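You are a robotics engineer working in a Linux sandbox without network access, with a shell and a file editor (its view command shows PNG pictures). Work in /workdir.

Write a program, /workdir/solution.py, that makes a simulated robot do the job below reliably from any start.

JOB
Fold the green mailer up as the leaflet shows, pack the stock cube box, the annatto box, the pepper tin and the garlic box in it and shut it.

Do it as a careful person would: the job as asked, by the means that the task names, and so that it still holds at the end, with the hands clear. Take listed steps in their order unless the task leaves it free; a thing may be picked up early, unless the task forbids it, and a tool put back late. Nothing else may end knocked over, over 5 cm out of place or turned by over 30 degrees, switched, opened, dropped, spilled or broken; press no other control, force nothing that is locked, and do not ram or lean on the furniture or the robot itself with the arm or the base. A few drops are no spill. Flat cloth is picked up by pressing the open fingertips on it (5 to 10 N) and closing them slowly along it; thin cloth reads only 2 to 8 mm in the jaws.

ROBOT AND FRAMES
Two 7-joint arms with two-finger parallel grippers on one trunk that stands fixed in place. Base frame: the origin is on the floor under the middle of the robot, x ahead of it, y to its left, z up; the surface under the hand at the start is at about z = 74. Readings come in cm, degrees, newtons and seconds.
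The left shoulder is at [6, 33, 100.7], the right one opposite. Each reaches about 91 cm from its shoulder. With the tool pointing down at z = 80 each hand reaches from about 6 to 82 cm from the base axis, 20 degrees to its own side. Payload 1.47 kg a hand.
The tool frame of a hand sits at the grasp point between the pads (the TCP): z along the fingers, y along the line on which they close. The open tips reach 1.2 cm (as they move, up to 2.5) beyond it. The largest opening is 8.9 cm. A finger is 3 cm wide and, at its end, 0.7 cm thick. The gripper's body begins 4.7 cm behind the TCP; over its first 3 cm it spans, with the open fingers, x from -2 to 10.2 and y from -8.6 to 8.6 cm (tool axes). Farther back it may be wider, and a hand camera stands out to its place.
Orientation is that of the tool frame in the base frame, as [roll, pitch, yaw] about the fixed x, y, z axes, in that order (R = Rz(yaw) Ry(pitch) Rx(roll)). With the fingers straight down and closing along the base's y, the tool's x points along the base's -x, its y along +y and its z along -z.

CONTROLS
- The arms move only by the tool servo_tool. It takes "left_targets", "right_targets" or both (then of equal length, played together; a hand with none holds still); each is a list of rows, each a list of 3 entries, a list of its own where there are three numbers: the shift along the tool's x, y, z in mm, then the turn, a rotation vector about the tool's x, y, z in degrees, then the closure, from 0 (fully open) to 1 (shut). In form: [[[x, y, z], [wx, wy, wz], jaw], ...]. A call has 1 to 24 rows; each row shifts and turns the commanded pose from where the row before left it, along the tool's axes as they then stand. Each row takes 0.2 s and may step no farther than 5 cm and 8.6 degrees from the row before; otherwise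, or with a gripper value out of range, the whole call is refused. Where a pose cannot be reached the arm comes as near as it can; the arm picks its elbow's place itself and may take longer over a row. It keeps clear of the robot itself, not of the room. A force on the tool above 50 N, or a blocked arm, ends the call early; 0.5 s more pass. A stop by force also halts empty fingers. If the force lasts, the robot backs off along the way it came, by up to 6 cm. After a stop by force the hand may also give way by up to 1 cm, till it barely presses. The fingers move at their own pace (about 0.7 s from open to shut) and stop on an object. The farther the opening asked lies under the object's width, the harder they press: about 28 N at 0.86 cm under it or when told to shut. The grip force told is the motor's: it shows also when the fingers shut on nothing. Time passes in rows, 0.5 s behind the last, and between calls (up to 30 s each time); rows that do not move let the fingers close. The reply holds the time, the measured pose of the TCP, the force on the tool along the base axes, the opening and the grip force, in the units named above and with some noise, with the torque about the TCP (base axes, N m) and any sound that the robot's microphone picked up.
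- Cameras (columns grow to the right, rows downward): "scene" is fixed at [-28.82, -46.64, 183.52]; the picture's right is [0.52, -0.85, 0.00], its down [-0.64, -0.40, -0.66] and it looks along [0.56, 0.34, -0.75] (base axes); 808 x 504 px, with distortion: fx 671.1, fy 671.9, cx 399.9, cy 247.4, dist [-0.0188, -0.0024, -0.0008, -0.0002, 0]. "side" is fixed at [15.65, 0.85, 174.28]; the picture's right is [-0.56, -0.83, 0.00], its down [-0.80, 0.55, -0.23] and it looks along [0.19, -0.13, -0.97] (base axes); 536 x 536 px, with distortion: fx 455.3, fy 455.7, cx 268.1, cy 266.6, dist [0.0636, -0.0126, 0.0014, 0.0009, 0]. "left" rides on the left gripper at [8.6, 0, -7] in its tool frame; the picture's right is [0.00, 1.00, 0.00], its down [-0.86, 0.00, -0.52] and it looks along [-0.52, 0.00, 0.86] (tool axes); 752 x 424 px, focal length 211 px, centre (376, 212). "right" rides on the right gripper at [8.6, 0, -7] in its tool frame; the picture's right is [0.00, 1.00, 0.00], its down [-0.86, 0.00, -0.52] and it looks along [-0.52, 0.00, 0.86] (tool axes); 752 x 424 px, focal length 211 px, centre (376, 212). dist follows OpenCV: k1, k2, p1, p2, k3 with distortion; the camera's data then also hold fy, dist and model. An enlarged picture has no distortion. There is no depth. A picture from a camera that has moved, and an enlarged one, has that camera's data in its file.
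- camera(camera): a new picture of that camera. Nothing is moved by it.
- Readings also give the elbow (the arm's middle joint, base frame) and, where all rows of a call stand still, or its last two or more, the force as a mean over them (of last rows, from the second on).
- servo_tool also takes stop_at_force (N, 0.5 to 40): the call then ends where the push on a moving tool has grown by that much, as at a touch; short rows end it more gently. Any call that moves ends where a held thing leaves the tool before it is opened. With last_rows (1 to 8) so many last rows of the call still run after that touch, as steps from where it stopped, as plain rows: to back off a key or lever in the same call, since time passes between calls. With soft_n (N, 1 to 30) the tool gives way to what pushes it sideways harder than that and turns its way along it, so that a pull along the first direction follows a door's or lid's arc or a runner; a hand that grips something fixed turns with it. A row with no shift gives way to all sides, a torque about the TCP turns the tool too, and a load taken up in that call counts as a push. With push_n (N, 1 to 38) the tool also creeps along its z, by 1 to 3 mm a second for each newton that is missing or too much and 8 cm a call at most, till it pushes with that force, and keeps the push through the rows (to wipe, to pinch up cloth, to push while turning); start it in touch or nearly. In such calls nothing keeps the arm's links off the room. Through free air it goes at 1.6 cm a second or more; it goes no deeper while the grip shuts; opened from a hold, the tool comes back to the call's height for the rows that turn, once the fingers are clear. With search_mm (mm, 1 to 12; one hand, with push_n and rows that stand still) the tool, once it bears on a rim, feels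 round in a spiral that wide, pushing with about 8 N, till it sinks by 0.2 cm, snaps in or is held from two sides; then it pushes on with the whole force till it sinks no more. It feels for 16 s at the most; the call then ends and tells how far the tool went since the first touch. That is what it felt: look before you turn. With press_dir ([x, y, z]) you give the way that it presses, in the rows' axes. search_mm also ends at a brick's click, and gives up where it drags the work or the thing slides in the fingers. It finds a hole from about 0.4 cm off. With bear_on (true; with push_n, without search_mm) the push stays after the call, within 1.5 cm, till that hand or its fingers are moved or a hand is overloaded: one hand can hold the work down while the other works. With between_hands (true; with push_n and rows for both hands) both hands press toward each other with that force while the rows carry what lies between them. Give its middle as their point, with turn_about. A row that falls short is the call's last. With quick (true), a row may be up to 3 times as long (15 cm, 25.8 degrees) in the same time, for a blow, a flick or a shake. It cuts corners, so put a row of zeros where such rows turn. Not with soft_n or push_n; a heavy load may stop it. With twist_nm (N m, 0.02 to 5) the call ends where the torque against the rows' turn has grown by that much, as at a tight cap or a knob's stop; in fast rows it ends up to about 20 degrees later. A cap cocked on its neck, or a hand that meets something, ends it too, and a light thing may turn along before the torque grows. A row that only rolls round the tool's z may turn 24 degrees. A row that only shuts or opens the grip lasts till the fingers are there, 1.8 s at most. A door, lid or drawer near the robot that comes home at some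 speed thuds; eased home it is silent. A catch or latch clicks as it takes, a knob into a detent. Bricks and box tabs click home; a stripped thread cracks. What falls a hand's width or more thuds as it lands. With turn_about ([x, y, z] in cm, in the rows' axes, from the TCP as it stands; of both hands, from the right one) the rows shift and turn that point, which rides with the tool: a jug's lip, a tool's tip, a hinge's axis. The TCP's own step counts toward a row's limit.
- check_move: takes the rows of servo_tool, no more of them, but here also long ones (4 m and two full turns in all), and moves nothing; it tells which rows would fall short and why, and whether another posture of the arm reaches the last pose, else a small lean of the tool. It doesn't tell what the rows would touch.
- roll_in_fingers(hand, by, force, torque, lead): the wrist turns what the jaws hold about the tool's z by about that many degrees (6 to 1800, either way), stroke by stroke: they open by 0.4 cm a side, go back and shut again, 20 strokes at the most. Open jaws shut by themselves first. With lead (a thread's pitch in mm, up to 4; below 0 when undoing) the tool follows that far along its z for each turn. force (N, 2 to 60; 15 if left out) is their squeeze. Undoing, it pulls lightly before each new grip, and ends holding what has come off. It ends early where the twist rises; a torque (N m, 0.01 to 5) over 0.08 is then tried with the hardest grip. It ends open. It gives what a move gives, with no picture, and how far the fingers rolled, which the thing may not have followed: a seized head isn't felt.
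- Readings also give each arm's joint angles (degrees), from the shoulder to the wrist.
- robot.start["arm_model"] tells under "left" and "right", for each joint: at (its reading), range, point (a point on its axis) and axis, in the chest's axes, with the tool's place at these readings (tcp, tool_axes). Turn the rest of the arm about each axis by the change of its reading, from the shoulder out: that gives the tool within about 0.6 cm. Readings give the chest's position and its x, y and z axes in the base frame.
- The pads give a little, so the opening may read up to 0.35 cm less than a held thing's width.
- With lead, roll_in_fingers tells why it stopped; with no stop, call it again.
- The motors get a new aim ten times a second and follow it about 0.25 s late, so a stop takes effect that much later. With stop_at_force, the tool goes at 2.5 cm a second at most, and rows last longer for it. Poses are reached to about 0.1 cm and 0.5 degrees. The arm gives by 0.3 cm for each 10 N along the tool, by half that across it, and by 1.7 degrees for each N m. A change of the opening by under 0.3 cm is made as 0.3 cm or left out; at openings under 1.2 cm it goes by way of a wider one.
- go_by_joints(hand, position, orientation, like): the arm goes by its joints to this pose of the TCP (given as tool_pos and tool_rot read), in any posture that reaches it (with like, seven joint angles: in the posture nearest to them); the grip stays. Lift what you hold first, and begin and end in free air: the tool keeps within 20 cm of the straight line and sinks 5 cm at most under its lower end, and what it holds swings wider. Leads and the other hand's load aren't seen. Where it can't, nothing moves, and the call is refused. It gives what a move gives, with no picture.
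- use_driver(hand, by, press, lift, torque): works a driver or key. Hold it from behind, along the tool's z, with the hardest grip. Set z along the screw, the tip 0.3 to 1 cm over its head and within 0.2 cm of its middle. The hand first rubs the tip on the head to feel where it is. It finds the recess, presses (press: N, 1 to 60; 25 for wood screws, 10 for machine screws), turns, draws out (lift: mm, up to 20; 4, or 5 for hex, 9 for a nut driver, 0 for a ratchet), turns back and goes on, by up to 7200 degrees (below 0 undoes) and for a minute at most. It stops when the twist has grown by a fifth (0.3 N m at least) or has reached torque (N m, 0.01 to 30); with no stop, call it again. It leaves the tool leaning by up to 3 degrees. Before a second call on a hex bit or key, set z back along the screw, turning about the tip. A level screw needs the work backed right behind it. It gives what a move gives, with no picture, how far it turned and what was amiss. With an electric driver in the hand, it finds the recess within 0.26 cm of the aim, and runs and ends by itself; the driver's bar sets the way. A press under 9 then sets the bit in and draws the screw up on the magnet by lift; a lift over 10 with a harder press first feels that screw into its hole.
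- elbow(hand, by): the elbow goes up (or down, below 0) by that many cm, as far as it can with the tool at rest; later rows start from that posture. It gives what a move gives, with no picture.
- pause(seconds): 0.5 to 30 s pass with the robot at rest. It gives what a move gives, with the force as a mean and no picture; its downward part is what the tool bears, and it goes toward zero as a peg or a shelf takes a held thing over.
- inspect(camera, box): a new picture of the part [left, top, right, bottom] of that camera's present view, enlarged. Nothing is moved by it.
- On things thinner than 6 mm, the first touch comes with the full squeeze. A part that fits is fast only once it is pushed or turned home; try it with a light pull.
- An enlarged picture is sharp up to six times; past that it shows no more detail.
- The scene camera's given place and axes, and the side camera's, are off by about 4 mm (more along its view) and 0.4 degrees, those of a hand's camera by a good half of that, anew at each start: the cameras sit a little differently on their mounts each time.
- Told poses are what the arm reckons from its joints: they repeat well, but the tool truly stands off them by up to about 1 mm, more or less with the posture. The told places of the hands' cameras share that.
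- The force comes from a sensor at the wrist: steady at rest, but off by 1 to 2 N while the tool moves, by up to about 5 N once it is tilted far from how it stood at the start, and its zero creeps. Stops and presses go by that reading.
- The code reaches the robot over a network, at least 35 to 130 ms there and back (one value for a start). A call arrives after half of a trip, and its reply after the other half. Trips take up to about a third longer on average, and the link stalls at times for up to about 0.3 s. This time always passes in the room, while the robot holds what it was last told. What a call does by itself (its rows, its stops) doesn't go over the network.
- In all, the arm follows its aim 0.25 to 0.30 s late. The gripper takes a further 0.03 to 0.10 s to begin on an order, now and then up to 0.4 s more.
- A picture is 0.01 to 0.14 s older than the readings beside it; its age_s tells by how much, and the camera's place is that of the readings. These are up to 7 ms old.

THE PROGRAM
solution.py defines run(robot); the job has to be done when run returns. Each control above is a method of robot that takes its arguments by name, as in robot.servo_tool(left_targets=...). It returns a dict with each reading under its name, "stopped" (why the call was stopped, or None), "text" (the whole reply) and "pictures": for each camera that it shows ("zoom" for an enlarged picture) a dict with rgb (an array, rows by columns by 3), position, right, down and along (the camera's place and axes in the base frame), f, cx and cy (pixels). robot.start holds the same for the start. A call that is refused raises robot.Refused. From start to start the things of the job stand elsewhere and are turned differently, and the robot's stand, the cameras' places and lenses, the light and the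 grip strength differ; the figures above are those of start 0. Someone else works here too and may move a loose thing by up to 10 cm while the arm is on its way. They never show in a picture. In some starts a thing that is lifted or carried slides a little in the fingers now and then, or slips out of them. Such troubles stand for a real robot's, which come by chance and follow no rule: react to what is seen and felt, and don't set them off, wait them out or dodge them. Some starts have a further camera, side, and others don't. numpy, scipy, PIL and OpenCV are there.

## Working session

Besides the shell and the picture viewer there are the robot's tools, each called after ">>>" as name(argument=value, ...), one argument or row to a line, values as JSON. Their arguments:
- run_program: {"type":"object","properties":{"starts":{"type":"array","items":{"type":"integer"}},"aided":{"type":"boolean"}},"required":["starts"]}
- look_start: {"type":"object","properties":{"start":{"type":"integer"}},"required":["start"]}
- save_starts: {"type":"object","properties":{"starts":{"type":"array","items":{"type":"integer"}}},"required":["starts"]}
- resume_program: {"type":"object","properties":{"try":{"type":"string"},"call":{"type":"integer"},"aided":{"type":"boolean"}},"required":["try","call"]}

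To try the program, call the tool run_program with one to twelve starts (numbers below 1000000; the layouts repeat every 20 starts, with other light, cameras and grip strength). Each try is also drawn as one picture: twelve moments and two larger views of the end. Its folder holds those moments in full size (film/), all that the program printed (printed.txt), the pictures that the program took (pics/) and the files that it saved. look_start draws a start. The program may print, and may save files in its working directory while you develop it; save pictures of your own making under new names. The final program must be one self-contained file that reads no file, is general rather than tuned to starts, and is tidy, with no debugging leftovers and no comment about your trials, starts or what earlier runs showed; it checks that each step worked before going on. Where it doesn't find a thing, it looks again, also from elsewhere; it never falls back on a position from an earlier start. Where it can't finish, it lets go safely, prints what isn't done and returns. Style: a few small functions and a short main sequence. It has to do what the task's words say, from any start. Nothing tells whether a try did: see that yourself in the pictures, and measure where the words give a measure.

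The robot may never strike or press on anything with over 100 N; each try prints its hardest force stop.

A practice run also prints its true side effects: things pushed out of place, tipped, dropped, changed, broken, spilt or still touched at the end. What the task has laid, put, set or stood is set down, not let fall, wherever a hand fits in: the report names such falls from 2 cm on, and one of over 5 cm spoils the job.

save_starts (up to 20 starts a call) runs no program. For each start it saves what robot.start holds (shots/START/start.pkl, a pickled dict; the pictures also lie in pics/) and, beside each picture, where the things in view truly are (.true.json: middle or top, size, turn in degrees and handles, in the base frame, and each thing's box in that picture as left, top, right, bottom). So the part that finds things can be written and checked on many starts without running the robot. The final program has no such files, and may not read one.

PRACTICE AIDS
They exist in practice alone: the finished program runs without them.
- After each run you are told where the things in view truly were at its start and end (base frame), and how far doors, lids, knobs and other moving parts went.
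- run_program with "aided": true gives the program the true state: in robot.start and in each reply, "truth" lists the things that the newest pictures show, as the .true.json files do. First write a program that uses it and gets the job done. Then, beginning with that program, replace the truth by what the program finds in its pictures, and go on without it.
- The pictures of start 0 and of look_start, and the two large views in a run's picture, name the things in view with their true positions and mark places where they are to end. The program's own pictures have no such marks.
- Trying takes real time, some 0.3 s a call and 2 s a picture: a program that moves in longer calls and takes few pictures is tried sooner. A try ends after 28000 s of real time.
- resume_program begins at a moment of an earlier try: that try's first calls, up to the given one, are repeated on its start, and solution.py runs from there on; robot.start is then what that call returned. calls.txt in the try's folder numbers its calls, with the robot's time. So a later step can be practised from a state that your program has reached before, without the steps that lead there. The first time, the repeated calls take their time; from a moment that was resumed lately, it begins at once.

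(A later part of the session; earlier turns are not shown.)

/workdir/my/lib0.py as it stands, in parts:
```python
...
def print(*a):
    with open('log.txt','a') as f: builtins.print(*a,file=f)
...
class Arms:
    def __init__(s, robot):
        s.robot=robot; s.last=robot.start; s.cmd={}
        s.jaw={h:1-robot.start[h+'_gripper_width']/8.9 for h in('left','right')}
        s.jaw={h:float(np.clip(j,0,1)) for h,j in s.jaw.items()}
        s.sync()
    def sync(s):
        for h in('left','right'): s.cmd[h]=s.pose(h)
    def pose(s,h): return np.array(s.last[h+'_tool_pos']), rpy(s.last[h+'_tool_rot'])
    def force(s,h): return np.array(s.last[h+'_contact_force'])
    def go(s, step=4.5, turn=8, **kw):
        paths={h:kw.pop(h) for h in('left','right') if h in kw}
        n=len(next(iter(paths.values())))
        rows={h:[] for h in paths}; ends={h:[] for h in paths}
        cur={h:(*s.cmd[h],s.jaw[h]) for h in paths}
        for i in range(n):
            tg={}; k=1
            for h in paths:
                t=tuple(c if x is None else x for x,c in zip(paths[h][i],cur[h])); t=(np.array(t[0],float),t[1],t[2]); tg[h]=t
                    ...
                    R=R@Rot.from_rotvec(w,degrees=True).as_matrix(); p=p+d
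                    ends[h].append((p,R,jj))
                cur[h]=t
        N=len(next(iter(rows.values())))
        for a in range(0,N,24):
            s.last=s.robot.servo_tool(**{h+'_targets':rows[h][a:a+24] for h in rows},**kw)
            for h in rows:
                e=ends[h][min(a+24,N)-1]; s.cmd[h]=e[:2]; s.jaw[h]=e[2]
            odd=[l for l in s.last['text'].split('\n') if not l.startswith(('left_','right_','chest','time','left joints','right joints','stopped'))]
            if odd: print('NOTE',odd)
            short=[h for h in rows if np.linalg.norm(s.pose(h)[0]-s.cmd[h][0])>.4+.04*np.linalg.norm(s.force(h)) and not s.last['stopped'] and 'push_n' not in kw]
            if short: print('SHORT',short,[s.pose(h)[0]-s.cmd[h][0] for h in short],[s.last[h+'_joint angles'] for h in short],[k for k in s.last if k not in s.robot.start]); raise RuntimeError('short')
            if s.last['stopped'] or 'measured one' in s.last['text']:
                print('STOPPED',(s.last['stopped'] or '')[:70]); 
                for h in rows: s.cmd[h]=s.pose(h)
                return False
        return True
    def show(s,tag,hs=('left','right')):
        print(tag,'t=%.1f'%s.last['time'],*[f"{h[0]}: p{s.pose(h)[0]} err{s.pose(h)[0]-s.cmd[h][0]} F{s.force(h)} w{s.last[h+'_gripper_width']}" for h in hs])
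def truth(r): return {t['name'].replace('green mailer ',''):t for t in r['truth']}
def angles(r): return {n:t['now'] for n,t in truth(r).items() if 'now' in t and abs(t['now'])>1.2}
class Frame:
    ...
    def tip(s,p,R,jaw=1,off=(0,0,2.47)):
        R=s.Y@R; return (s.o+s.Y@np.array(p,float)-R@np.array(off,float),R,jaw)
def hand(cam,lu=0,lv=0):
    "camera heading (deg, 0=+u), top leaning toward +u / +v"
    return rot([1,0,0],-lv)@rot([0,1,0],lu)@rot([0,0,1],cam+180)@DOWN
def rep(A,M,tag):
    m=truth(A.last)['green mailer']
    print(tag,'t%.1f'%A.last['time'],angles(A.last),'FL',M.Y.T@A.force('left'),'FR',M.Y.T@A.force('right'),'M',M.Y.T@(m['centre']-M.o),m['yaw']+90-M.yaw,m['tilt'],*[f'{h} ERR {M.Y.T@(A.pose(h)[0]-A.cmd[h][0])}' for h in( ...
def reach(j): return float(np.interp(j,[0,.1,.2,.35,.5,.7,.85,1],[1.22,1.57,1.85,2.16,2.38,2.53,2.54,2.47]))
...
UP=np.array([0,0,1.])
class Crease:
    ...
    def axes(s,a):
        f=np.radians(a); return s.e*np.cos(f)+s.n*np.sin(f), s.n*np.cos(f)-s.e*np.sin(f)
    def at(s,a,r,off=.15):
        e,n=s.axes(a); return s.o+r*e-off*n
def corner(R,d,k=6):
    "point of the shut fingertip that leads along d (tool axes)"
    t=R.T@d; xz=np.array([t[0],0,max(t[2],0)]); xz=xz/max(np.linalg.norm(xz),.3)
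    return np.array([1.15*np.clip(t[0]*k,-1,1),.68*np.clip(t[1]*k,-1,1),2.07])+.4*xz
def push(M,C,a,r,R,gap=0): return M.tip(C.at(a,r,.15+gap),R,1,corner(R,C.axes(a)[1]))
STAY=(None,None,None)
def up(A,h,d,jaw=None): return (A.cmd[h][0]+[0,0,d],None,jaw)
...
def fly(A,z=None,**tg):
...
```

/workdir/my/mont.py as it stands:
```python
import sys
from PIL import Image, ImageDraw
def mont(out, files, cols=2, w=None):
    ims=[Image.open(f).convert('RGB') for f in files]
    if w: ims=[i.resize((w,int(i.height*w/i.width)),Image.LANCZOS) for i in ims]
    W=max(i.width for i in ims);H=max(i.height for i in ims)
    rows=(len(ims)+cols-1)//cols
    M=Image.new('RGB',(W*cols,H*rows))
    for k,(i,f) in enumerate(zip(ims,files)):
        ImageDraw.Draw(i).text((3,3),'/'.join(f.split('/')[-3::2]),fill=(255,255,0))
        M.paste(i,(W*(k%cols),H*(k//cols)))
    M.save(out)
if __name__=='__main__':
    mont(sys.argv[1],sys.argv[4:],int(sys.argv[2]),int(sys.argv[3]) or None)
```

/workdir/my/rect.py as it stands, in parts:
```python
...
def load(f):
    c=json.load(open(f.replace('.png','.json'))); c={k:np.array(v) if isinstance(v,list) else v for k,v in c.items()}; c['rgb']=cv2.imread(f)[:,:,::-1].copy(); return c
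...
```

```bash
cd /workdir; cat runs/022_start3/calls.txt | sed -n 11,15p
python3 - <<'E'
s=open('/workdir/my/lib0.py').read()
s=s.replace("""    return np.array([1.15*np.clip(t[0]*k,-1,1),.68*np.clip(t[1]*k,-1,1),2.07])+.4*xz""","""    a=np.array([1.15*np.clip(t[0]*k,-1,1),.68*np.clip(t[1]*k,-1,1),2.07])+.4*xz
    b=np.array([.8*np.sign(t[0]),1.3*np.sign(t[1]),1.55]); return a+t*max(0,(b-a)@t)""")
s=s.replace("""if np.linalg.norm(s.pose(h)[0]-s.cmd[h][0])>.4+.04*np.linalg.norm(s.force(h)) and not s.last['stopped'] and 'push_n' not in kw]""","""if any(k.startswith(h+' hand out of reach') for k in s.last)]""")
s=s.replace(",[k for k in s.last if k not in s.robot.start])",")")
open('/workdir/my/lib0.py','w').write(s)
E
cat > my/e11.py <<'E'
def main(robot):
    A=Arms(robot); V=-3
    def st(tag): rep(A,M,f"{tag}")
    A.go(left=[up(A,'left',4)],right=[(A.cmd['right'][0]+[-1,0,0],None,None)]); A.go(right=[up(A,'right',9)]); A.sync(); M=Frame(A.last)
    C=Crease([-5.4,V,.15],[-1,0,0]); RH=hand(0,30,0)
    def P(a,gap=0): return push(M,C,a,4.7,hand(90,np.interp(a,[120,160],[-25,-15]),-10),gap)
    fly(A,right=M.tip([-12.3,V,8],hand(90,-25,-10)))
    A.go(left=[M.tip([3,V,2],RH,1,corner(RH,-UP))]); A.go(left=[M.tip([3,V,-.4],RH,1,corner(RH,-UP))],step=.4)
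    A.go(right=[M.tip([-12.3,V,1],hand(90,-25,-10)),M.tip([-10.5,V,1.8],hand(90,-25,-10))]+[P(a) for a in (55,70,80,90)],step=1.5); st(90)
    last=90
    for a in (110,125,135,145,150,155,160,165):
        A.go(right=[P(f) for f in np.linspace(last,a,3)[1:]]); last=a; st(a)
    robot.camera(camera='scene')
    A.go(right=[P(f) for f in np.linspace(160,70,8)[1:]]); st('rel')
    A.go(right=[up(A,'right',8)],left=[up(A,'left',10)]); st('up')
    robot.camera(camera='left')
E
cat >> my/lib0.py <<'E'
def run(robot):
    import traceback
    try: main(robot)
    except Exception: print(''.join(l for l in traceback.format_exc().splitlines(True) if '^^' not in l)[-500:])
E
cat my/lib0.py my/e11.py > solution.py
```

```text
11 22.8 s servo_tool
12 24.0 s servo_tool
13 25.3 s servo_tool
14 26.5 s servo_tool
15 28.3 s servo_tool
```

>>> resume_program(
  try="022_start3",
  call=13,
  aided=true,
)

```text
start 3: the program ran to its end; ended at 30 s after 3 calls; force stops 0; side effects: none; picture: runs/023_start3/film.png
truly, at the start (base frame, cm): green mailer middle [36.6, 24.4, 74.1], turned -100.0 degrees; stock cube box middle [62.3, -10.6, 75.8], turned 130.0 degrees; green mailer inside top [37.0, 24.3, 74.3], turned -100.0 degrees; annatto box middle [57.1, -15.4, 75.8], turned 123.0 degrees; pepper tin middle [51.0, -18.9, 75.8], turned 129.0 degrees; garlic box middle [45.9, -23.7, 75.8], turned 125.0 degrees; green mailer back wall middle [44.7, 22.9, 74.1], turned to -0.0 degrees (shut 90.0, open 0.0); green mailer right back ear middle [42.6, 11.8, 74.1], turned to 0.0 degrees (shut 90.0, open 0.0); green mailer right outer wall middle [34.4, 12.3, 74.1], turned to -0.0 degrees (shut 90.0, open 0.0); green mailer lid middle [52.7, 21.5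, 74.1], turned to -0.0 degrees (shut 90.0, open 0.0); green mailer right lid wing middle [51.0, 11.3, 74.1], turned to 0.0 degrees (shut 90.0, open 0.0); green mailer right wall top middle [33.8, 9.1, 74.1], turned to 0.0 degrees (shut 90.0, open 0.0); green mailer front wall middle [28.4, 25.9, 74.1], turned to 0.0 degrees (shut 90.0, open 0.0); green mailer left back ear middle [46.6, 34.1, 74.1], turned to 0.0 degrees (shut 90.0, open 0.0); green mailer right inner wall middle [33.3, 6.0, 74.1], turned to 0.0 degrees (shut 90.0, open 0.0); green mailer right front ear middle [26.5, 14.7, 74.1], turned to -0.0 degrees (shut 90.0, open 0.0)
truly, at the end (base frame, cm): green mailer middle [36.9, 24.3, 74.2], turned -101.0 degrees; stock cube box middle [62.3, -10.6, 75.8], turned 130.0 degrees; green mailer inside top [37.3, 24.3, 74.3], turned -101.0 degrees; annatto box middle [57.1, -15.4, 75.8], turned 123.0 degrees; pepper tin middle [51.0, -18.9, 75.8], turned 129.0 degrees; garlic box middle [45.9, -23.7, 75.8], turned 125.0 degrees; green mailer right outer wall middle [34.6, 12.3, 74.2], turned to 0.5 degrees (shut 90.0, open 0.0); green mailer right back ear middle [42.8, 11.6, 74.2], turned to 0.1 degrees (shut 90.0, open 0.0); green mailer right wall top middle [34.0, 9.1, 74.2], turned to -0.0 degrees (shut 90.0, open 0.0); green mailer back wall middle [45.1, 22.8, 74.2], turned to 0.0 degrees (shut 90.0, open 0.0); green mailer front wall middle [29.0, 25.9, 75.3], turned to 22.9 degrees (shut 90.0, open 0.0); green mailer right front ear middle [26.9, 14.7, 75.2], turned to 0.0 degrees (shut 90.0, open 0.0); green mailer right inner wall middle [33.4, 6.0, 74.2], turned to -0.0 degrees (shut 90.0, open 0.0); green mailer right lid wing middle [51.2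, 11.1, 74.2], turned to 0.0 degrees (shut 90.0, open 0.0); green mailer lid middle [53.0, 21.2, 74.2], turned to -0.0 degrees (shut 90.0, open 0.0); green mailer left front ear middle [31.2, 37.0, 75.2], turned to -0.0 degrees (shut 90.0, open 0.0)
truly, parts that move: green mailer back wall turns from 90 (shut) to 0 (open) degrees: -0 at the start, -0 to 2.2 on the way, 0 at the end; green mailer right back ear turns from 90 (shut) to 0 (open) degrees: 0 at the start, 0 to 0.1 on the way, 0.1 at the end; green mailer right outer wall turns from 90 (shut) to 0 (open) degrees: -0 at the start, -0 to 0.5 on the way, 0.5 at the end; green mailer lid turns from 90 (shut) to 0 (open) degrees: -0 at the start, -0 to -0 on the way, -0 at the end; green mailer right lid wing turns from 90 (shut) to 0 (open) degrees: 0 at the start, 0 to 0 on the way, 0 at the end; green mailer right wall top turns from 90 (shut) to 0 (open) degrees: 0 at the start, 0 to 0 on the way, -0 at the end; green mailer front wall turns from 90 (shut) to 0 (open) degrees: 0 at the start, 0 to 52 on the way, 22.9 at the end; green mailer left back ear turns from 90 (shut) to 0 (open) degrees: 0 at the start, 0 to 0 on the way, -0 at the end
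```

```bash
cd /workdir; ls runs | tail -1; cat runs/$(ls runs|tail -1)/log.txt | cut -c1-230
```

```text
023_start3
NOTE ['right hand out of reach, approached as far as the arm can: row 11 (row 11: the arm would meet the other arm; short by 0.3 cm and 6.0 degrees)']
SHORT ['right'] [array([-0.4, -1. ,  0.2])] [[60.8, 25.3, 21.0, 110.2, -49.4, 45.1, 59.2]]
Traceback (most recent call last):
  File "solution.py", line 103, in run
    try: main(robot)
  File "solution.py", line 111, in main
    fly(A,right=M.tip([-12.3,V,8],hand(90,-25,-10)))
  File "solution.py", line 100, in fly
    return A.go(**out)
  File "solution.py", line 49, in go
    if short: print('SHORT',short,[s.pose(h)[0]-s.cmd[h][0] for h in short],[s.last[h+'_joint angles'] for h in short]); raise RuntimeError('short')
RuntimeError: short
```

```bash
cd /workdir
cat > my/kin.py <<'E'
import numpy as np, pickle
from scipy.spatial.transform import Rotation as Rot
D=pickle.load(open('/workdir/shots/3/start.pkl','rb'))['arm_model']
def rodr(a,t):
    K=np.array([[0,-a[2],a[1]],[a[2],0,-a[0]],[-a[1],a[0],0]]); return np.eye(3)+np.sin(t)*K+(1-np.cos(t))*K@K
class Arm:
    def __init__(s,h):
        m=D[h]; s.h=h; s.at=np.array(m['at']); s.rng=np.array(m['range']); s.P=np.array(m['point'])+[0,0,100.7]; s.A=np.array(m['axis']); s.A/=np.linalg.norm(s.A,axis=1)[:,None]
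        s.tcp=np.array(m['tcp'])+[0,0,100.7]; s.R=Rot.from_matrix(np.array(m['tool_axes']).T).as_matrix(); s.q=s.at.copy()
    def fk(s,q):
        R=np.eye(3); t=np.zeros(3); P=[];A=[]
        for p,a,d in zip(s.P,s.A,np.radians(q-s.at)):
            P.append(R@p+t); A.append(R@a); Q=rodr(a,d); t=t+R@(p-Q@p); R=R@Q
        return R@s.tcp+t,R@s.R,np.array(P),np.array(A)
    def ik(s,p,R,it=8):
        q=s.q.copy()
        for i in range(it):
            x,Q,P,A=s.fk(q); E=R@Q.T; w=np.array([E[2,1]-E[1,2],E[0,2]-E[2,0],E[1,0]-E[0,1]])/2
            e=np.r_[(p-x)/30,w]; J=np.r_[np.cross(A,x-P).T/30,A.T]
            Ji=J.T@np.linalg.inv(J@J.T+1e-4*np.eye(6))
            g=np.zeros(7); g[2]=-q[2]*.1
            g+=(np.maximum(s.rng[:,0]+25-q,0)-np.maximum(q-s.rng[:,1]+25,0))*.8
            d=np.degrees(Ji@e)+(np.clip((np.eye(7)-Ji@J)@g,-4,4) if i<it-3 else 0)
            q=np.clip(q+d*min(1,20/max(abs(d).max(),1e-6)),s.rng[:,0],s.rng[:,1])
        s.q=q; x,Q,s.pts,s.ax=s.fk(q)
        return np.linalg.norm(p-x)+np.linalg.norm(Rot.from_matrix(R@Q.T).as_rotvec())*20
    def spheres(s):
        P=s.pts; out=[]
        def cap(a,b,r): out.extend([np.r_[a+(b-a)*t,r] for t in np.linspace(0,1,int(np.linalg.norm(b-a)/3)+2)])
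        cap(P[0]-[0,0,26],P[0],6.5); cap(P[0],P[2],5.5); n=len(out); cap(P[3],P[4],5); cap(P[4]-3*s.ax[5],P[4]+3*s.ax[5],4.5); cap(P[4],P[6]+9*s.ax[6],4.5); cap(P[6]+9*s.ax[6],P[6],4.5)
        return np.array(out),n
def box(x,y,z,d=.9):
    g=[np.linspace(a,b,int(abs(b-a)/d)+2) for a,b in(x,y,z)]; G=np.stack(np.meshgrid(*g,indexing='ij'),-1)
    m=np.ones(G.shape[:3],bool); m[1:-1,1:-1,1:-1]=0; return G[m]
BODY=np.r_[box((-2.4,2.4),(-5.15,5.15),(-9,-4.7)),box((-3.5,3.5),(-4.6,4.6),(-15,-9)),box((-5.7,-3.4),(-2,2),(-12,-8.2)),box((7.5,10.8),(-1.2,1.2),(-10,-6.6)),[[3.5+4*t,y,-14+5*t] for t in np.linspace(0,1,7) for y in(-1,1)]]
def gripper(j):
    "fingers, rest"
    w=4.44*(1-j); r=np.interp(j,[0,.1,.2,.35,.5,.7,.85,1],[1.22,1.57,1.85,2.16,2.38,2.53,2.54,2.47])
    ky,kz=np.interp(j,[0,.5,1],[8.7,7.2,5.15]),np.interp(j,[0,.5,1],[-7,-5,-3.7])
    f=np.r_[box((-1.55,1.55),(w,w+.68),(r-4.07,r),.5),box((-.8,.8),(w+.68,w+1.3),(r-4.07,r-.92),.5)]
    k=np.array([[x,y,z] for (a,b,xx) in(((w+1.6,r-4.57),(w+3.2,r-5.77),1.5),((w+3.2,r-5.77),(ky,kz),.6)) for t in np.linspace(0,1,4) for y,z in[np.array(a)*(1-t)+np.array(b)*t] for x in(-xx,xx)])
    return np.r_[f,f*[1,-1,1]],np.r_[k,k*[1,-1,1],BODY]
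def clearance(arms,poses):
    from scipy.spatial import cKDTree
    from scipy.spatial.distance import cdist
    G={h:np.concatenate(gripper(j))@R.T+p for h,(p,R,j) in poses.items()}; S={h:arms[h].spheres() for h in arms}; o={}
    o['hands']=cKDTree(G['left']).query(G['right'][::2])[0].min()
    a,b=S['left'][0],S['right'][0]; o['arms']=(cdist(a[:,:3],b[:,:3])-a[:,3:]-b[:,3]).min()
    for h,k in(('left','right'),('right','left')):
        o[h[0]+'hand-arm']=(cdist(S[k][0][:,:3],G[h])-S[k][0][:,3:]).min(); own=S[h][0][:S[h][1]]
        o[h[0]+'hand-own']=(cdist(own[:,:3],G[h])-own[:,3:]).min()
    return o
E
cat > /tmp/t.py <<'E'
import sys; sys.path.insert(0,'my')
from kin import *
exec(open('my/lib0.py').read()); print=builtins.print
M=Frame({'truth':[{'name':'green mailer','centre':[36.6,24.4,74],'yaw':-100}]})
arms={h:Arm(h) for h in('left','right')}
for L,q in ((M.tip([1.5,-7.7,1.5],hand(0,15)),[74.2,14.9,7.7,116.2,-36.4,55.1,96.9]),(M.tip([1.5,-7.7,3.65],hand(0,15,15)),[60.8,25.3,21,110.2,-49.4,45.1,59.2]),(M.tip([9,-7.7,.8],hand(0,20,15)),[58.5,23.2,6.6,122.7,-58.3,18.2,131.1])):
    arms['left'].q=np.array([26.7,-6.3,0,130,0,70,10.]); print(arms['left'].ik(*L[:2],30),arms['left'].q)
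    r=arms['right']; r.q=np.array(q); x,Q,r.pts,r.ax=r.fk(r.q); print(x,r.pts[3:])
    print({k:round(v,1) for k,v in clearance(arms,{'left':L,'right':(x,Q,1)}).items()}, arms['left'].pts[3:5])
E
python3 /tmp/t.py | sed 's/np.float64//g'
```

```text
1.952185310397677e-14 [ 25.9   9.   -0.1 139.5   5.6  46.1  11.4]
[22.2 15.6 87.8] [[  8.7 -20.7 127.7]
 [ 12.7  10.  111.1]
 [ 12.7  10.  111.1]
 [ 15.5  16.6 101.1]]
{'hands': (9.1), 'arms': (7.4), 'lhand-arm': (10.7), 'lhand-own': (25.2), 'rhand-arm': (3.9), 'rhand-own': (38.3)} [[ 14.8  28.7 128.8]
 [ 36.8  18.1 103.7]]
2.0564113004684648e-14 [ 20.    5.1  -1.6 141.2  22.3  49.1 -10.5]
[22.7 22.5 84.4] [[ 12.6 -17.3 125.1]
 [ 15.1  12.8 107.1]
 [ 15.1  12.8 107.1]
 [ 16.3  20.8  97.8]]
{'hands': (9.5), 'arms': (4.9), 'lhand-arm': (10.0), 'lhand-own': (24.5), 'rhand-arm': (4.3), 'rhand-own': (41.0)} [[ 13.4  30.4 129.4]
 [ 37.6  22.4 105.2]]
5.765230878346116e-14 [ 17.6  24.   -1.2 119.9  20.1  56.9 -10.4]
[29.7 18.1 80.2] [[ 14.  -18.8 125.6]
 [ 24.1   4.9 101.6]
 [ 24.1   4.9 101.6]
 [ 24.1  14.1  93.5]]
{'hands': (6.5), 'arms': (12.7), 'lhand-arm': (10.8), 'lhand-own': (32.9), 'rhand-arm': (9.6), 'rhand-own': (39.6)} [[ 21.9  28.  125.3]
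 [ 47.4  20.7 102.3]]
```

```bash
cd /workdir; ls runs/023_start3/film | tail -4; python3 my/mont.py my/m.png 2 700 $(ls runs/023_start3/film/* | tail -2) $(ls runs/021_start3/film/* | tail -2)
```

```text
08_24s.png
09_30s.png
10_30s.png
11_30s.png
```

View /workdir/my/m.png

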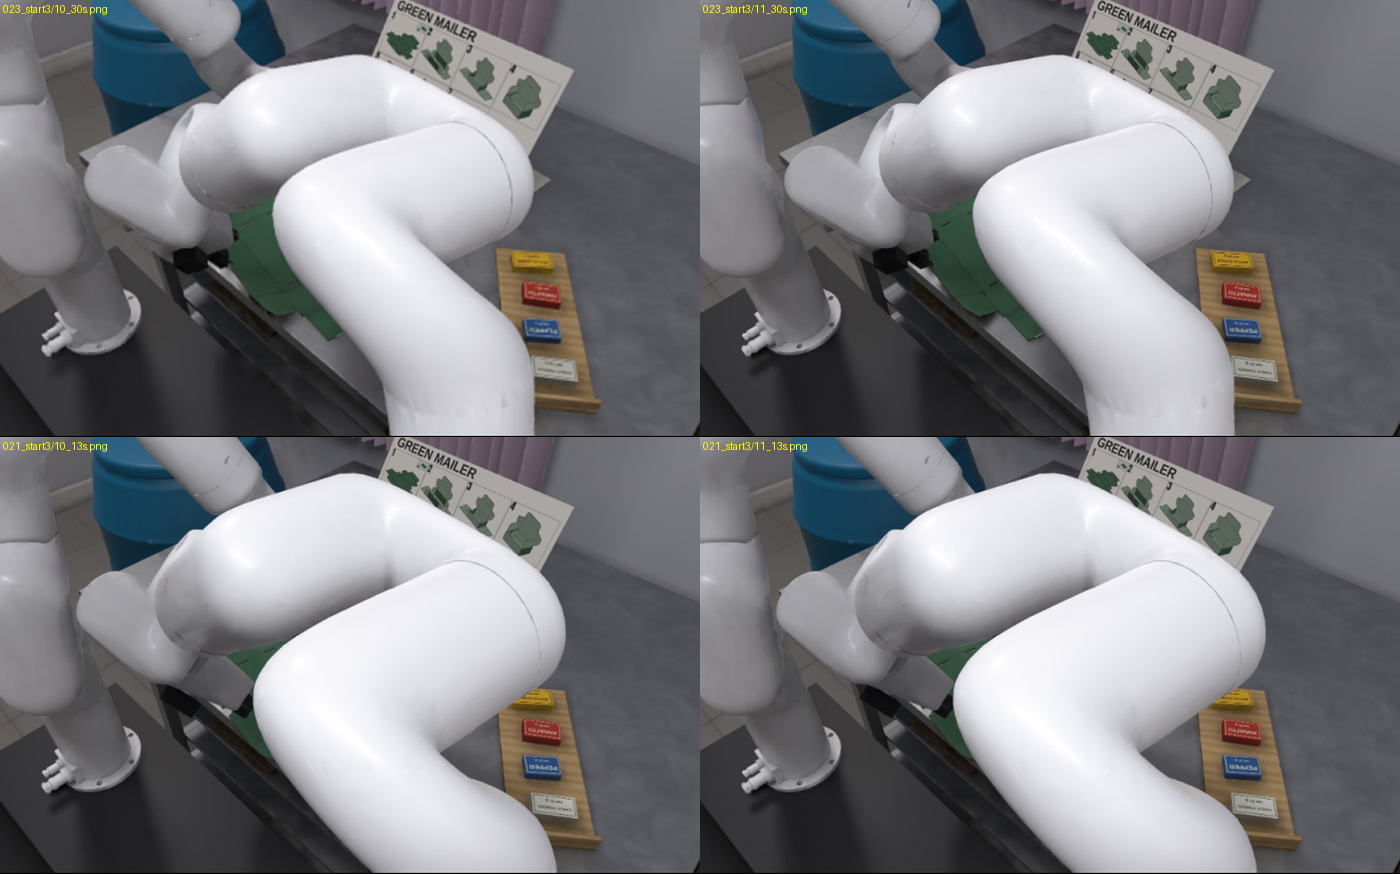

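```bash
cd /workdir
cat > my/e11.py <<'E'
def main(robot):
    A=Arms(robot); V=-7
    def st(tag): rep(A,M,f"{tag}")
    A.go(left=[up(A,'left',4)],right=[(A.cmd['right'][0]+[-1,0,0],None,None)]); A.go(right=[up(A,'right',7)]); A.sync(); M=Frame(A.last)
    C=Crease([-5.4,V,.15],[-1,0,0]); RH=hand(0,10,0); RP=hand(0,-8,-30); J=.3
    def P(a,gap=0): return push(M,C,a,4.7,RP,gap)
    def H(h): return M.tip([2.8,4.2,h],RH,J,(1.15,0,reach(J)))
    A.go(left=[H(2)]); A.go(left=[H(-.5)],step=.4)
    A.go(right=[M.tip([-13,V,5],RP),M.tip([-13,V,1],RP),M.tip([-11.5,V,2.2],RP)]+[P(a) for a in (55,70,80,90)],step=1.5); st(90)
    last=90
    for a in (110,125,135,145,150,155,160,165):
        A.go(right=[P(f) for f in np.linspace(last,a,3)[1:]]); last=a; st(a)
    A.go(right=[P(f) for f in np.linspace(160,70,8)[1:]]); st('rel')
    A.go(right=[up(A,'right',8)],left=[up(A,'left',10)]); st('up')
    A.last=robot.camera(camera='left'); st('end')
E
cat my/lib0.py my/e11.py > solution.py
```

```text
(no output)
```

>>> resume_program(
  try="022_start3",
  call=13,
  aided=true,
)

```text
start 3: the program ran to its end; ended at 45 s after 16 calls; force stops 0; side effects: none; picture: runs/024_start3/film.png
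truly, at the start (base frame, cm): green mailer middle [36.6, 24.4, 74.1], turned -100.0 degrees; stock cube box middle [62.3, -10.6, 75.8], turned 130.0 degrees; green mailer inside top [37.0, 24.3, 74.3], turned -100.0 degrees; annatto box middle [57.1, -15.4, 75.8], turned 123.0 degrees; pepper tin middle [51.0, -18.9, 75.8], turned 129.0 degrees; garlic box middle [45.9, -23.7, 75.8], turned 125.0 degrees; green mailer back wall middle [44.7, 22.9, 74.1], turned to -0.0 degrees (shut 90.0, open 0.0); green mailer right back ear middle [42.6, 11.8, 74.1], turned to 0.0 degrees (shut 90.0, open 0.0); green mailer right outer wall middle [34.4, 12.3, 74.1], turned to -0.0 degrees (shut 90.0, open 0.0); green mailer lid middle [52.7, 21.5, 74.1], turned to -0.0 degrees (shut 90.0, open 0.0); green mailer right lid wing middle [51.0, 11.3, 74.1], turned to 0.0 degrees (shut 90.0, open 0.0); green mailer right wall top middle [33.8, 9.1, 74.1], turned to 0.0 degrees (shut 90.0, open 0.0); green mailer front wall middle [28.4, 25.9, 74.1], turned to 0.0 degrees (shut 90.0, open 0.0); green mailer left back ear middle [46.6, 34.1, 74.1], turned to 0.0 degrees (shut 90.0, open 0.0); green mailer right inner wall middle [33.3, 6.0, 74.1], turned to 0.0 degrees (shut 90.0, open 0.0); green mailer right front ear middle [26.5, 14.7, 74.1], turned to -0.0 degrees (shut 90.0, open 0.0)
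truly, at the end (base frame, cm): green mailer middle [38.0, 23.7, 74.2], turned -94.0 degrees; stock cube box middle [62.3, -10.6, 75.8], turned 130.0 degrees; green mailer inside top [38.4, 23.7, 74.3], turned -94.0 degrees; annatto box middle [57.1, -15.4, 75.8], turned 123.0 degrees; pepper tin middle [51.0, -18.9, 75.8], turned 129.0 degrees; garlic box middle [45.9, -23.7, 75.8], turned 125.0 degrees; green mailer right front ear middle [29.3, 12.9, 75.2], turned to 0.0 degrees (shut 90.0, open 0.0); green mailer left outer wall middle [38.9, 35.9, 74.2], turned to 0.0 degrees (shut 90.0, open 0.0); green mailer back wall middle [46.3, 23.1, 74.2], turned to 0.0 degrees (shut 90.0, open 0.0); green mailer front wall middle [30.0, 24.3, 75.3], turned to 22.6 degrees (shut 90.0, open 0.0); green mailer left back ear middle [47.0, 34.4, 74.2], turned to 0.0 degrees (shut 90.0, open 0.0); green mailer left front ear middle [30.9, 35.6, 75.2], turned to -0.0 degrees (shut 90.0, open 0.0); green mailer left wall top middle [39.2, 39.1, 74.2], turned to -0.0 degrees (shut 90.0, open 0.0); green mailer left inner wall middle [39.4, 42.3, 74.2], turned to -0.0 degrees (shut 90.0, open 0.0); green mailer right outer wall middle [37.1, 11.5, 74.2], turned to 0.0 degrees (shut 90.0, open 0.0); green mailer lid middle [54.4, 22.5, 74.2], turned to -0.0 degrees (shut 90.0, open 0.0)
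truly, parts that move: green mailer back wall turns from 90 (shut) to 0 (open) degrees: -0 at the start, -0 to 0.1 on the way, 0 at the end; green mailer right back ear turns from 90 (shut) to 0 (open) degrees: 0 at the start, 0 to 0.1 on the way, 0.1 at the end; green mailer right outer wall turns from 90 (shut) to 0 (open) degrees: -0 at the start, -0 to 0.5 on the way, 0 at the end; green mailer lid turns from 90 (shut) to 0 (open) degrees: -0 at the start, -0 to -0 on the way, -0 at the end; green mailer right lid wing turns from 90 (shut) to 0 (open) degrees: 0 at the start, 0 to 0 on the way, 0 at the end; green mailer right wall top turns from 90 (shut) to 0 (open) degrees: 0 at the start, 0 to 0 on the way, -0 at the end; green mailer front wall turns from 90 (shut) to 0 (open) degrees: 0 at the start, 0 to 23 on the way, 22.6 at the end; green mailer left back ear turns from 90 (shut) to 0 (open) degrees: 0 at the start, 0 to 0 on the way, 0 at the end
```

```bash
cd /workdir; ls runs | tail -1; cat runs/$(ls runs|tail -1)/log.txt | cut -c1-230
```

```text
024_start3
90 t33.6 {'front wall': 22.7} FL [ 1.6  1.3 13.1] FR [ 0.6 -0.3  0. ] M [ 1.3 -0.4  0.1] 7.0 0 left ERR [0.5 0.1 0.7]
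110 t34.6 {'front wall': 22.7} FL [ 1.7  1.2 12.8] FR [ 0.5  0.1 -0.3] M [ 1.3 -0.4  0.1] 7.0 0 left ERR [0.5 0.1 0.7]
125 t35.6 {'front wall': 22.7} FL [ 1.5  1.2 13.2] FR [ 0.1 -0.4 -0.3] M [ 1.3 -0.4  0.1] 7.0 0 left ERR [0.5 0.1 0.7]
135 t36.7 {'front wall': 22.7} FL [ 1.7  1.3 13. ] FR [ 0.4 -0.  -0.1] M [ 1.3 -0.4  0.1] 7.0 0 left ERR [0.5 0.1 0.7]
145 t37.9 {'front wall': 22.7} FL [ 1.7  1.1 13. ] FR [ 0.3 -0.1 -0.3] M [ 1.3 -0.4  0.1] 7.0 0 left ERR [0.5 0.1 0.7]
150 t38.9 {'front wall': 22.7} FL [ 1.7  1.2 13.1] FR [ 0.3 -0.   0.2] M [ 1.3 -0.4  0.1] 7.0 0 left ERR [0.5 0.1 0.7]
155 t39.9 {'front wall': 22.7} FL [ 1.8  1.4 13. ] FR [ 0.5  0.1 -0.2] M [ 1.3 -0.4  0.1] 7.0 0 left ERR [0.5 0.1 0.7]
160 t40.8 {'front wall': 22.7} FL [ 1.7  1.2 12.9] FR [ 0.4 -0.2 -0.2] M [ 1.3 -0.4  0.1] 7.0 0 left ERR [0.5 0.1 0.7]
165 t41.8 {'front wall': 22.7} FL [ 1.7  1.  13.1] FR [ 0.6  0.1 -0.1] M [ 1.3 -0.4  0.1] 7.0 0 left ERR [0.5 0.1 0.7]
rel t44.0 {'front wall': 22.6} FL [ 1.5  1.2 13. ] FR [0.3 0.2 0.1] M [ 1.3 -0.4  0.1] 7.0 0 left ERR [0.5 0.1 0.7]
STOPPED stopped in row 3 (left hand): the held thing left the tool; the comman
up t45.2 {'front wall': 22.6} FL [ 0.7 -0.7  0.2] FR [0.5 0.1 0. ] M [ 1.2 -0.4  0.2] 7.0 0
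ile "solution.py", line 119, in main
    A.last=robot.camera(camera='left'); st('end')
  File "solution.py", line 107, in st
    def st(tag): rep(A,M,f"{tag}")
  File "solution.py", line 69, in rep
    print(tag,'t%.1f'%A.last['time'],angles(A.last),'FL',M.Y.T@A.force('left'),'FR',M.Y.T@A.force('right'),'M',M.Y.T@(m['centre']-M.o),m['yaw']+90-M.yaw,m['tilt'],*[f'{h} ERR {M.Y.T@(A.pose(h)[0]-A.cmd[h][0])}' for h in('left','ri
KeyError: 'time'
```

```bash
cd /workdir; python3 - <<'E'
s=open('/workdir/my/lib0.py').read()
s=s.replace("def push(M,C,a,r,R,gap=0): return M.tip(C.at(a,r,.15+gap),R,1,corner(R,C.axes(a)[1]))",
"""def push(M,C,a,L,d,R,gap=0):
    b=max(a,np.degrees(np.arctan2(-R[:,2]@C.n,-R[:,2]@C.e))); e,n=C.axes(b)
    return M.tip(C.at(a,L)-d*e-gap*n,R,1,corner(R,n))""")
s=s.replace("""                for h in rows: s.cmd[h]=s.pose(h)
                return False""","""                for h in rows: s.cmd[h]=s.pose(h)
                if 'held thing' in s.last['stopped'] and not strict:
                    import re
                    k=a+int(re.search(r'row (\\d+)',s.last['stopped'])[1])-1
                    return s.go(step,turn,**{h:ends[h][k:] for h in rows},**kw)
                return False""").replace("turn=8, **kw):","turn=8, strict=False, **kw):")
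open('/workdir/my/lib0.py','w').write(s)
s=open('/workdir/my/e11.py').read()
s=s.replace("push(M,C,a,4.7,RP,gap)","push(M,C,a,5.77,1.1,RP,gap)").replace("[M.tip([-13,V,5],RP),M.tip([-13,V,1],RP),M.tip([-11.5,V,2.2],RP)]+[P(a) for a in (55,70,80,90)]","[M.tip([-13,V,5],RP),P(22,1)]+[P(a) for a in (22,30,40,50,60,70,80,90)]").replace("A.last=robot.camera(camera='left'); st('end')","robot.camera(camera='left')").replace("H(-.5)","H(-.9)")
open('/workdir/my/e11.py','w').write(s)
E
cat my/lib0.py my/e11.py > solution.py
```

```text
(no output)
```

>>> resume_program(
  try="022_start3",
  call=13,
  aided=true,
)

```text
start 3: the program ran to its end; ended at 45 s after 16 calls; force stops 1, the hardest at 50 N; side effects: none; picture: runs/025_start3/film.png
truly, at the start (base frame, cm): green mailer middle [36.6, 24.4, 74.1], turned -100.0 degrees; stock cube box middle [62.3, -10.6, 75.8], turned 130.0 degrees; green mailer inside top [37.0, 24.3, 74.3], turned -100.0 degrees; annatto box middle [57.1, -15.4, 75.8], turned 123.0 degrees; pepper tin middle [51.0, -18.9, 75.8], turned 129.0 degrees; garlic box middle [45.9, -23.7, 75.8], turned 125.0 degrees; green mailer back wall middle [44.7, 22.9, 74.1], turned to -0.0 degrees (shut 90.0, open 0.0); green mailer right back ear middle [42.6, 11.8, 74.1], turned to 0.0 degrees (shut 90.0, open 0.0); green mailer right outer wall middle [34.4, 12.3, 74.1], turned to -0.0 degrees (shut 90.0, open 0.0); green mailer lid middle [52.7, 21.5, 74.1], turned to -0.0 degrees (shut 90.0, open 0.0); green mailer right lid wing middle [51.0, 11.3, 74.1], turned to 0.0 degrees (shut 90.0, open 0.0); green mailer right wall top middle [33.8, 9.1, 74.1], turned to 0.0 degrees (shut 90.0, open 0.0); green mailer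 front wall middle [28.4, 25.9, 74.1], turned to 0.0 degrees (shut 90.0, open 0.0); green mailer left back ear middle [46.6, 34.1, 74.1], turned to 0.0 degrees (shut 90.0, open 0.0); green mailer right inner wall middle [33.3, 6.0, 74.1], turned to 0.0 degrees (shut 90.0, open 0.0); green mailer right front ear middle [26.5, 14.7, 74.1], turned to -0.0 degrees (shut 90.0, open 0.0)
truly, at the end (base frame, cm): green mailer middle [42.7, 24.4, 74.2], turned -75.0 degrees; stock cube box middle [62.3, -10.6, 75.8], turned 130.0 degrees; green mailer inside top [43.1, 24.5, 74.3], turned -75.0 degrees; annatto box middle [57.1, -15.4, 75.8], turned 123.0 degrees; pepper tin middle [51.0, -18.9, 75.8], turned 129.0 degrees; garlic box middle [45.9, -23.7, 75.8], turned 125.0 degrees; green mailer front wall middle [35.0, 22.3, 75.4], turned to 25.3 degrees (shut 90.0, open 0.0); green mailer left front ear middle [32.1, 33.3, 75.3], turned to -0.0 degrees (shut 90.0, open 0.0); green mailer left outer wall middle [39.5, 36.2, 74.2], turned to 0.0 degrees (shut 90.0, open 0.0); green mailer back wall middle [50.7, 26.5, 74.1], turned to 0.0 degrees (shut 90.0, open 0.0); green mailer left wall top middle [38.7, 39.3, 74.2], turned to -0.0 degrees (shut 90.0, open 0.0); green mailer left back ear middle [47.6, 37.4, 74.2], turned to 0.3 degrees (shut 90.0, open 0.0); green mailer right front ear middle [38.0, 11.3, 75.3], turned to 0.0 degrees (shut 90.0, open 0.0); green mailer left inner wall middle [37.9, 42.4, 74.2], turned to -0.0 degrees (shut 90.0, open 0.0); green mailer right outer wall middle [45.9, 12.5, 74.2], turned to 0.0 degrees (shut 90.0, open 0.0); green mailer right back ear middle [53.5, 15.5, 74.2], turned to 0.1 degrees (shut 90.0, open 0.0)
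truly, parts that move: green mailer back wall turns from 90 (shut) to 0 (open) degrees: -0 at the start, -0 to 2.3 on the way, 0 at the end; green mailer right back ear turns from 90 (shut) to 0 (open) degrees: 0 at the start, 0 to 0.1 on the way, 0.1 at the end; green mailer right outer wall turns from 90 (shut) to 0 (open) degrees: -0 at the start, -0 to 0.5 on the way, 0 at the end; green mailer lid turns from 90 (shut) to 0 (open) degrees: -0 at the start, -0 to -0 on the way, -0 at the end; green mailer right lid wing turns from 90 (shut) to 0 (open) degrees: 0 at the start, 0 to 0 on the way, 0 at the end; green mailer right wall top turns from 90 (shut) to 0 (open) degrees: 0 at the start, 0 to 0 on the way, -0 at the end; green mailer front wall turns from 90 (shut) to 0 (open) degrees: 0 at the start, 0 to 52.6 on the way, 25.3 at the end; green mailer left back ear turns from 90 (shut) to 0 (open) degrees: 0 at the start, 0 to 0.3 on the way, 0.3 at the end
```

```bash
cd /workdir; ls runs | tail -1; cat runs/$(ls runs|tail -1)/log.txt | cut -c1-230
```

```text
025_start3
NOTE ['stops so far: 1, the hardest at 50 N']
STOPPED stopped in row 10 (left hand): the force on the tool passed its limit 
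90 t33.3 {'front wall': 24.7} FL [-0.2 -1.4  5.9] FR [ 0.3 -0.1 -0.1] M [ 0.3 -0.   0.1] 1.0 0 left ERR [ 0.2 -0.   1.2]
NOTE ['stops so far: 1, the hardest at 50 N']
110 t34.5 {'front wall': 52.5, 'back wall': 2.3} FL [3.9 0.4 6.1] FR [-3.2 -3.1 -1.3] M [3.2 0.3 0.4] 12.0 2 left ERR [0.5 0.1 1.3]
NOTE ['stops so far: 1, the hardest at 50 N']
125 t35.5 {'front wall': 52.6} FL [3.6 0.2 4.7] FR [-2.  -2.2 -0.7] M [4.1 0.6 0.2] 17.0 1 left ERR [0.4 0.  1.3]
NOTE ['stops so far: 1, the hardest at 50 N']
135 t36.4 {'front wall': 49.8} FL [ 2.9 -0.1  4. ] FR [-1.7 -2.3 -0.6] M [4.7 0.7 0.2] 21.0 0 left ERR [0.3 0.  1.2]
NOTE ['stops so far: 1, the hardest at 50 N']
145 t37.4 {'front wall': 46.3} FL [ 3. -0.  4.] FR [-1.9 -1.9 -0.7] M [5.2 0.9 0.1] 23.0 0 left ERR [0.3 0.  1.2]
NOTE ['stops so far: 1, the hardest at 50 N']
150 t38.4 {'front wall': 45.3} FL [3.  0.4 4.5] FR [-2.1 -2.  -0.2] M [5.4 1.  0.1] 24.0 0 left ERR [0.3 0.  1.2]
NOTE ['stops so far: 1, the hardest at 50 N']
155 t39.4 {'front wall': 44.7} FL [2.8 0.2 4.5] FR [-3.1 -1.8  0.8] M [5.5 1.1 0.1] 25.0 0 left ERR [0.3 0.  1.2]
NOTE ['stops so far: 1, the hardest at 50 N']
160 t40.4 {'front wall': 43.6} FL [2.6 0.  4.7] FR [-2.5 -1.9  0.8] M [5.6 1.1 0.1] 25.0 0 left ERR [0.3 0.  1.2]
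NOTE ['stops so far: 1, the hardest at 50 N']
165 t41.4 {'front wall': 43.5} FL [2.6 0.2 4.5] FR [-2.8 -1.4  0.5] M [5.7 1.2 0.1] 26.0 0 left ERR [0.3 0.  1.2]
NOTE ['stops so far: 1, the hardest at 50 N']
rel t43.4 {'front wall': 25.3} FL [ 2.3 -0.1  4.8] FR [0.7 0.2 0. ] M [5.7 1.2 0.1] 26.0 0 left ERR [0.3 0.  1.2]
NOTE ['stops so far: 1, the hardest at 50 N']
up t44.7 {'front wall': 25.3} FL [ 0.6 -0.4 -0.3] FR [ 0.5  0.3 -0.2] M [5.7 1.2 0.2] 26.0 0 left ERR [-0.1 -0.   1. ]
```

```bash
cd /workdir; python3 - <<'E'
s=open('/workdir/my/lib0.py').read()
s=s.replace("""                for h in rows: s.cmd[h]=s.pose(h)
                if 'held""","""                s.sync()
                if 'held""").replace("'right joints','stopped')","'right joints','stopped','stops so')").replace("[:70]","[:200]")
open('/workdir/my/lib0.py','w').write(s)
s=open('/workdir/my/e11.py').read()
s=s.replace("A.go(left=[H(-.9)],step=.4)","\n    for h in (.5,.1,-.2,-.5): A.go(left=[H(h)],step=.4); st(f\"{h} {A.last['left_gripper_width']} {A.last['left_joint angles']}\")").replace("A.go(left=[H(2)]); \n","A.go(left=[H(2)])\n")
s=s.replace("P(22,1)]+[P(a) for a in (22,30,40,50,60,70,80,90)],step=1.5); st(90)\n    last=90","P(22,1)],step=1.5); st(f\"{A.last['left_gripper_width']} {A.last['left_joint angles']}\")\n    last=22").replace("for a in (110,","for a in (22,35,50,70,90,110,").replace("[2.8,4.2,h]","[2.2,4.2,h]")
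open('/workdir/my/e11.py','w').write(s)
E
cat my/lib0.py my/e11.py > solution.py
```

```text
(no output)
```

>>> resume_program(
  try="022_start3",
  call=13,
  aided=true,
)

```text
start 3: the program ran to its end; ended at 51 s after 25 calls; force stops 0; side effects: none; picture: runs/026_start3/film.png
truly, at the start (base frame, cm): green mailer middle [36.6, 24.4, 74.1], turned -100.0 degrees; stock cube box middle [62.3, -10.6, 75.8], turned 130.0 degrees; green mailer inside top [37.0, 24.3, 74.3], turned -100.0 degrees; annatto box middle [57.1, -15.4, 75.8], turned 123.0 degrees; pepper tin middle [51.0, -18.9, 75.8], turned 129.0 degrees; garlic box middle [45.9, -23.7, 75.8], turned 125.0 degrees; green mailer back wall middle [44.7, 22.9, 74.1], turned to -0.0 degrees (shut 90.0, open 0.0); green mailer right back ear middle [42.6, 11.8, 74.1], turned to 0.0 degrees (shut 90.0, open 0.0); green mailer right outer wall middle [34.4, 12.3, 74.1], turned to -0.0 degrees (shut 90.0, open 0.0); green mailer lid middle [52.7, 21.5, 74.1], turned to -0.0 degrees (shut 90.0, open 0.0); green mailer right lid wing middle [51.0, 11.3, 74.1], turned to 0.0 degrees (shut 90.0, open 0.0); green mailer right wall top middle [33.8, 9.1, 74.1], turned to 0.0 degrees (shut 90.0, open 0.0); green mailer front wall middle [28.4, 25.9, 74.1], turned to 0.0 degrees (shut 90.0, open 0.0); green mailer left back ear middle [46.6, 34.1, 74.1], turned to 0.0 degrees (shut 90.0, open 0.0); green mailer right inner wall middle [33.3, 6.0, 74.1], turned to 0.0 degrees (shut 90.0, open 0.0); green mailer right front ear middle [26.5, 14.7, 74.1], turned to -0.0 degrees (shut 90.0, open 0.0)
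truly, at the end (base frame, cm): green mailer middle [37.7, 24.0, 74.2], turned -97.0 degrees; stock cube box middle [62.3, -10.6, 75.8], turned 130.0 degrees; green mailer inside top [38.1, 23.9, 74.3], turned -97.0 degrees; annatto box middle [57.1, -15.4, 75.8], turned 123.0 degrees; pepper tin middle [51.0, -18.9, 75.8], turned 129.0 degrees; garlic box middle [45.9, -23.7, 75.8], turned 125.0 degrees; green mailer front wall middle [31.7, 24.7, 77.0], turned to 78.4 degrees (shut 90.0, open 0.0); green mailer right front ear middle [30.1, 13.5, 76.8], turned to -5.0 degrees (shut 90.0, open 0.0); green mailer left front ear middle [33.0, 36.0, 76.8], turned to -5.0 degrees (shut 90.0, open 0.0); green mailer left outer wall middle [39.2, 36.1, 74.2], turned to 0.0 degrees (shut 90.0, open 0.0); green mailer back wall middle [45.9, 22.9, 74.2], turned to 0.0 degrees (shut 90.0, open 0.0); green mailer left back ear middle [47.2, 34.2, 74.2], turned to 0.0 degrees (shut 90.0, open 0.0); green mailer left wall top middle [39.6, 39.3, 74.2], turned to -0.0 degrees (shut 90.0, open 0.0); green mailer right outer wall middle [36.1, 11.8, 74.2], turned to 0.0 degrees (shut 90.0, open 0.0); green mailer left inner wall middle [40.0, 42.5, 74.2], turned to -0.0 degrees (shut 90.0, open 0.0); green mailer right wall top middle [35.7, 8.6, 74.2], turned to -0.0 degrees (shut 90.0, open 0.0)
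truly, parts that move: green mailer back wall turns from 90 (shut) to 0 (open) degrees: -0 at the start, -0 to 0.1 on the way, 0 at the end; green mailer right back ear turns from 90 (shut) to 0 (open) degrees: 0 at the start, 0 to 0.1 on the way, 0.1 at the end; green mailer right outer wall turns from 90 (shut) to 0 (open) degrees: -0 at the start, -0 to 0.5 on the way, 0 at the end; green mailer lid turns from 90 (shut) to 0 (open) degrees: -0 at the start, -0 to -0 on the way, -0 at the end; green mailer right lid wing turns from 90 (shut) to 0 (open) degrees: 0 at the start, 0 to 0 on the way, 0 at the end; green mailer right wall top turns from 90 (shut) to 0 (open) degrees: 0 at the start, 0 to 0 on the way, -0 at the end; green mailer front wall turns from 90 (shut) to 0 (open) degrees: 0 at the start, 0 to 143.6 on the way, 78.4 at the end; green mailer left back ear turns from 90 (shut) to 0 (open) degrees: 0 at the start, 0 to 0 on the way, 0 at the end
```

```bash
cd /workdir; ls runs | tail -1; cat runs/$(ls runs|tail -1)/log.txt | cut -c1-230
```

```text
026_start3
0.5 6.19 [18.8, 5.3, -10.0, 148.1, 1.1, 36.6, -3.0] t29.8 {'front wall': 22.9} FL [ 0.7 -1.1  0.2] FR [0.2 0.7 0. ] M [0.  0.  0.2] 0.0 0
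0.1 6.24 [18.8, 5.5, -10.0, 148.2, 1.0, 36.1, -2.9] t30.8 {'front wall': 22.9} FL [-1.9 -1.   6.9] FR [0.1 0.6 0.1] M [0.  0.  0.1] 0.0 0
-0.2 6.41 [18.8, 5.6, -10.0, 148.2, 1.0, 35.9, -2.9] t31.6 {'front wall': 22.9} FL [-4.  -1.3 12.9] FR [0.1 0.5 0.1] M [0.1 0.  0.1] 0.0 0
-0.5 6.52 [18.7, 5.6, -10.0, 148.4, 1.2, 35.6, -3.2] t32.4 {'front wall': 22.9} FL [-6.5 -1.2 20. ] FR [0.1 0.6 0. ] M [0.1 0.  0.1] 0.0 0
6.52 [18.7, 5.6, -10.0, 148.4, 1.2, 35.5, -3.2] t34.2 {'front wall': 22.9} FL [-6.2 -1.1 19.7] FR [ 0.6 -0.8 -0.6] M [0.1 0.  0.1] 0.0 0
22 t35.2 {'front wall': 22.9} FL [-6.  -0.9 19.7] FR [ 0.6 -0.1 -0.4] M [0.1 0.  0.1] 0.0 0
35 t36.2 {'front wall': 29.1} FL [-5.  -1.1 18.9] FR [-1.3 -0.9 -0.6] M [0.1 0.  0.1] 0.0 0
50 t37.2 {'front wall': 41.0} FL [-2.5 -1.3 17.2] FR [-3.1 -0.9  0.2] M [ 0.3 -0.   0.1] 1.0 0
70 t38.1 {'front wall': 52.1} FL [ 0.3 -0.6 15.1] FR [-3.6 -1.1 -0.1] M [ 0.8 -0.1  0.1] 4.0 0 left ERR [0.5 0.  0.7]
90 t39.2 {'front wall': 73.1} FL [ 0.3 -0.8 15.6] FR [-3.6 -0.6  0.2] M [ 0.8 -0.1  0.1] 4.0 0 left ERR [0.5 0.  0.7]
110 t40.2 {'front wall': 91.8} FL [ 0.5 -0.8 15.2] FR [-3.3 -2.2  0. ] M [ 0.8 -0.1  0.1] 4.0 0 left ERR [0.5 0.  0.7]
125 t41.2 {'front wall': 106.1} FL [ 0.6 -0.8 15.3] FR [-3.1  0.8  2.4] M [ 0.8 -0.1  0.1] 4.0 0 left ERR [0.5 0.  0.7]
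135 t42.2 {'front wall': 117.4} FL [ 0.6 -0.7 15.2] FR [-2.6  0.8  3.1] M [ 0.8 -0.1  0.1] 4.0 0 left ERR [0.5 0.  0.7]
145 t43.2 {'front wall': 128.8} FL [ 0.3 -0.9 15.6] FR [-1.5  1.1  3.6] M [ 0.8 -0.1  0.1] 4.0 0 left ERR [0.5 0.  0.7]
150 t44.2 {'front wall': 134.4} FL [ 0.5 -0.7 14.9] FR [-1.3  0.6  4.3] M [ 0.8 -0.1  0.1] 4.0 0 left ERR [0.5 0.  0.7]
155 t45.1 {'right front ear': -2.8, 'front wall': 136.3, 'left front ear': -2.8} FL [ 0.8 -0.8 15.2] FR [-2.2 -0.1  7. ] M [ 0.8 -0.1  0.1] 4.0 0 left ERR [0.5 0.  0.7]
160 t46.1 {'right front ear': -9.8, 'front wall': 140.0, 'left front ear': -9.8} FL [ 0.7 -0.7 15. ] FR [-3.  -2.1 10.2] M [ 0.8 -0.1  0.1] 4.0 0 left ERR [ 0.5 -0.   0.7]
165 t47.1 {'right front ear': -18.2, 'front wall': 143.6, 'left front ear': -18.2} FL [ 0.7 -0.7 15. ] FR [-5.4 -1.2 12.6] M [ 0.8 -0.1  0.1] 4.0 0 left ERR [ 0.5 -0.   0.7] right ERR [-0.3  0.2  0.9]
rel t49.1 {'right front ear': -5.0, 'front wall': 78.4, 'left front ear': -5.0} FL [ 0.7 -0.4 15.1] FR [ 0.9 -0.1 -0.2] M [ 0.8 -0.1  0.1] 4.0 0 left ERR [0.5 0.  0.7]
STOPPED stopped in row 3 (left hand): the held thing left the tool; the commanded pose is now the measured one
up t51.1 {'front wall': 78.4, 'right front ear': -5.0, 'left front ear': -5.0} FL [ 0.7 -0.7 -0.2] FR [0.3 0.1 0.3] M [ 0.8 -0.1  0.2] 4.0 0
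```

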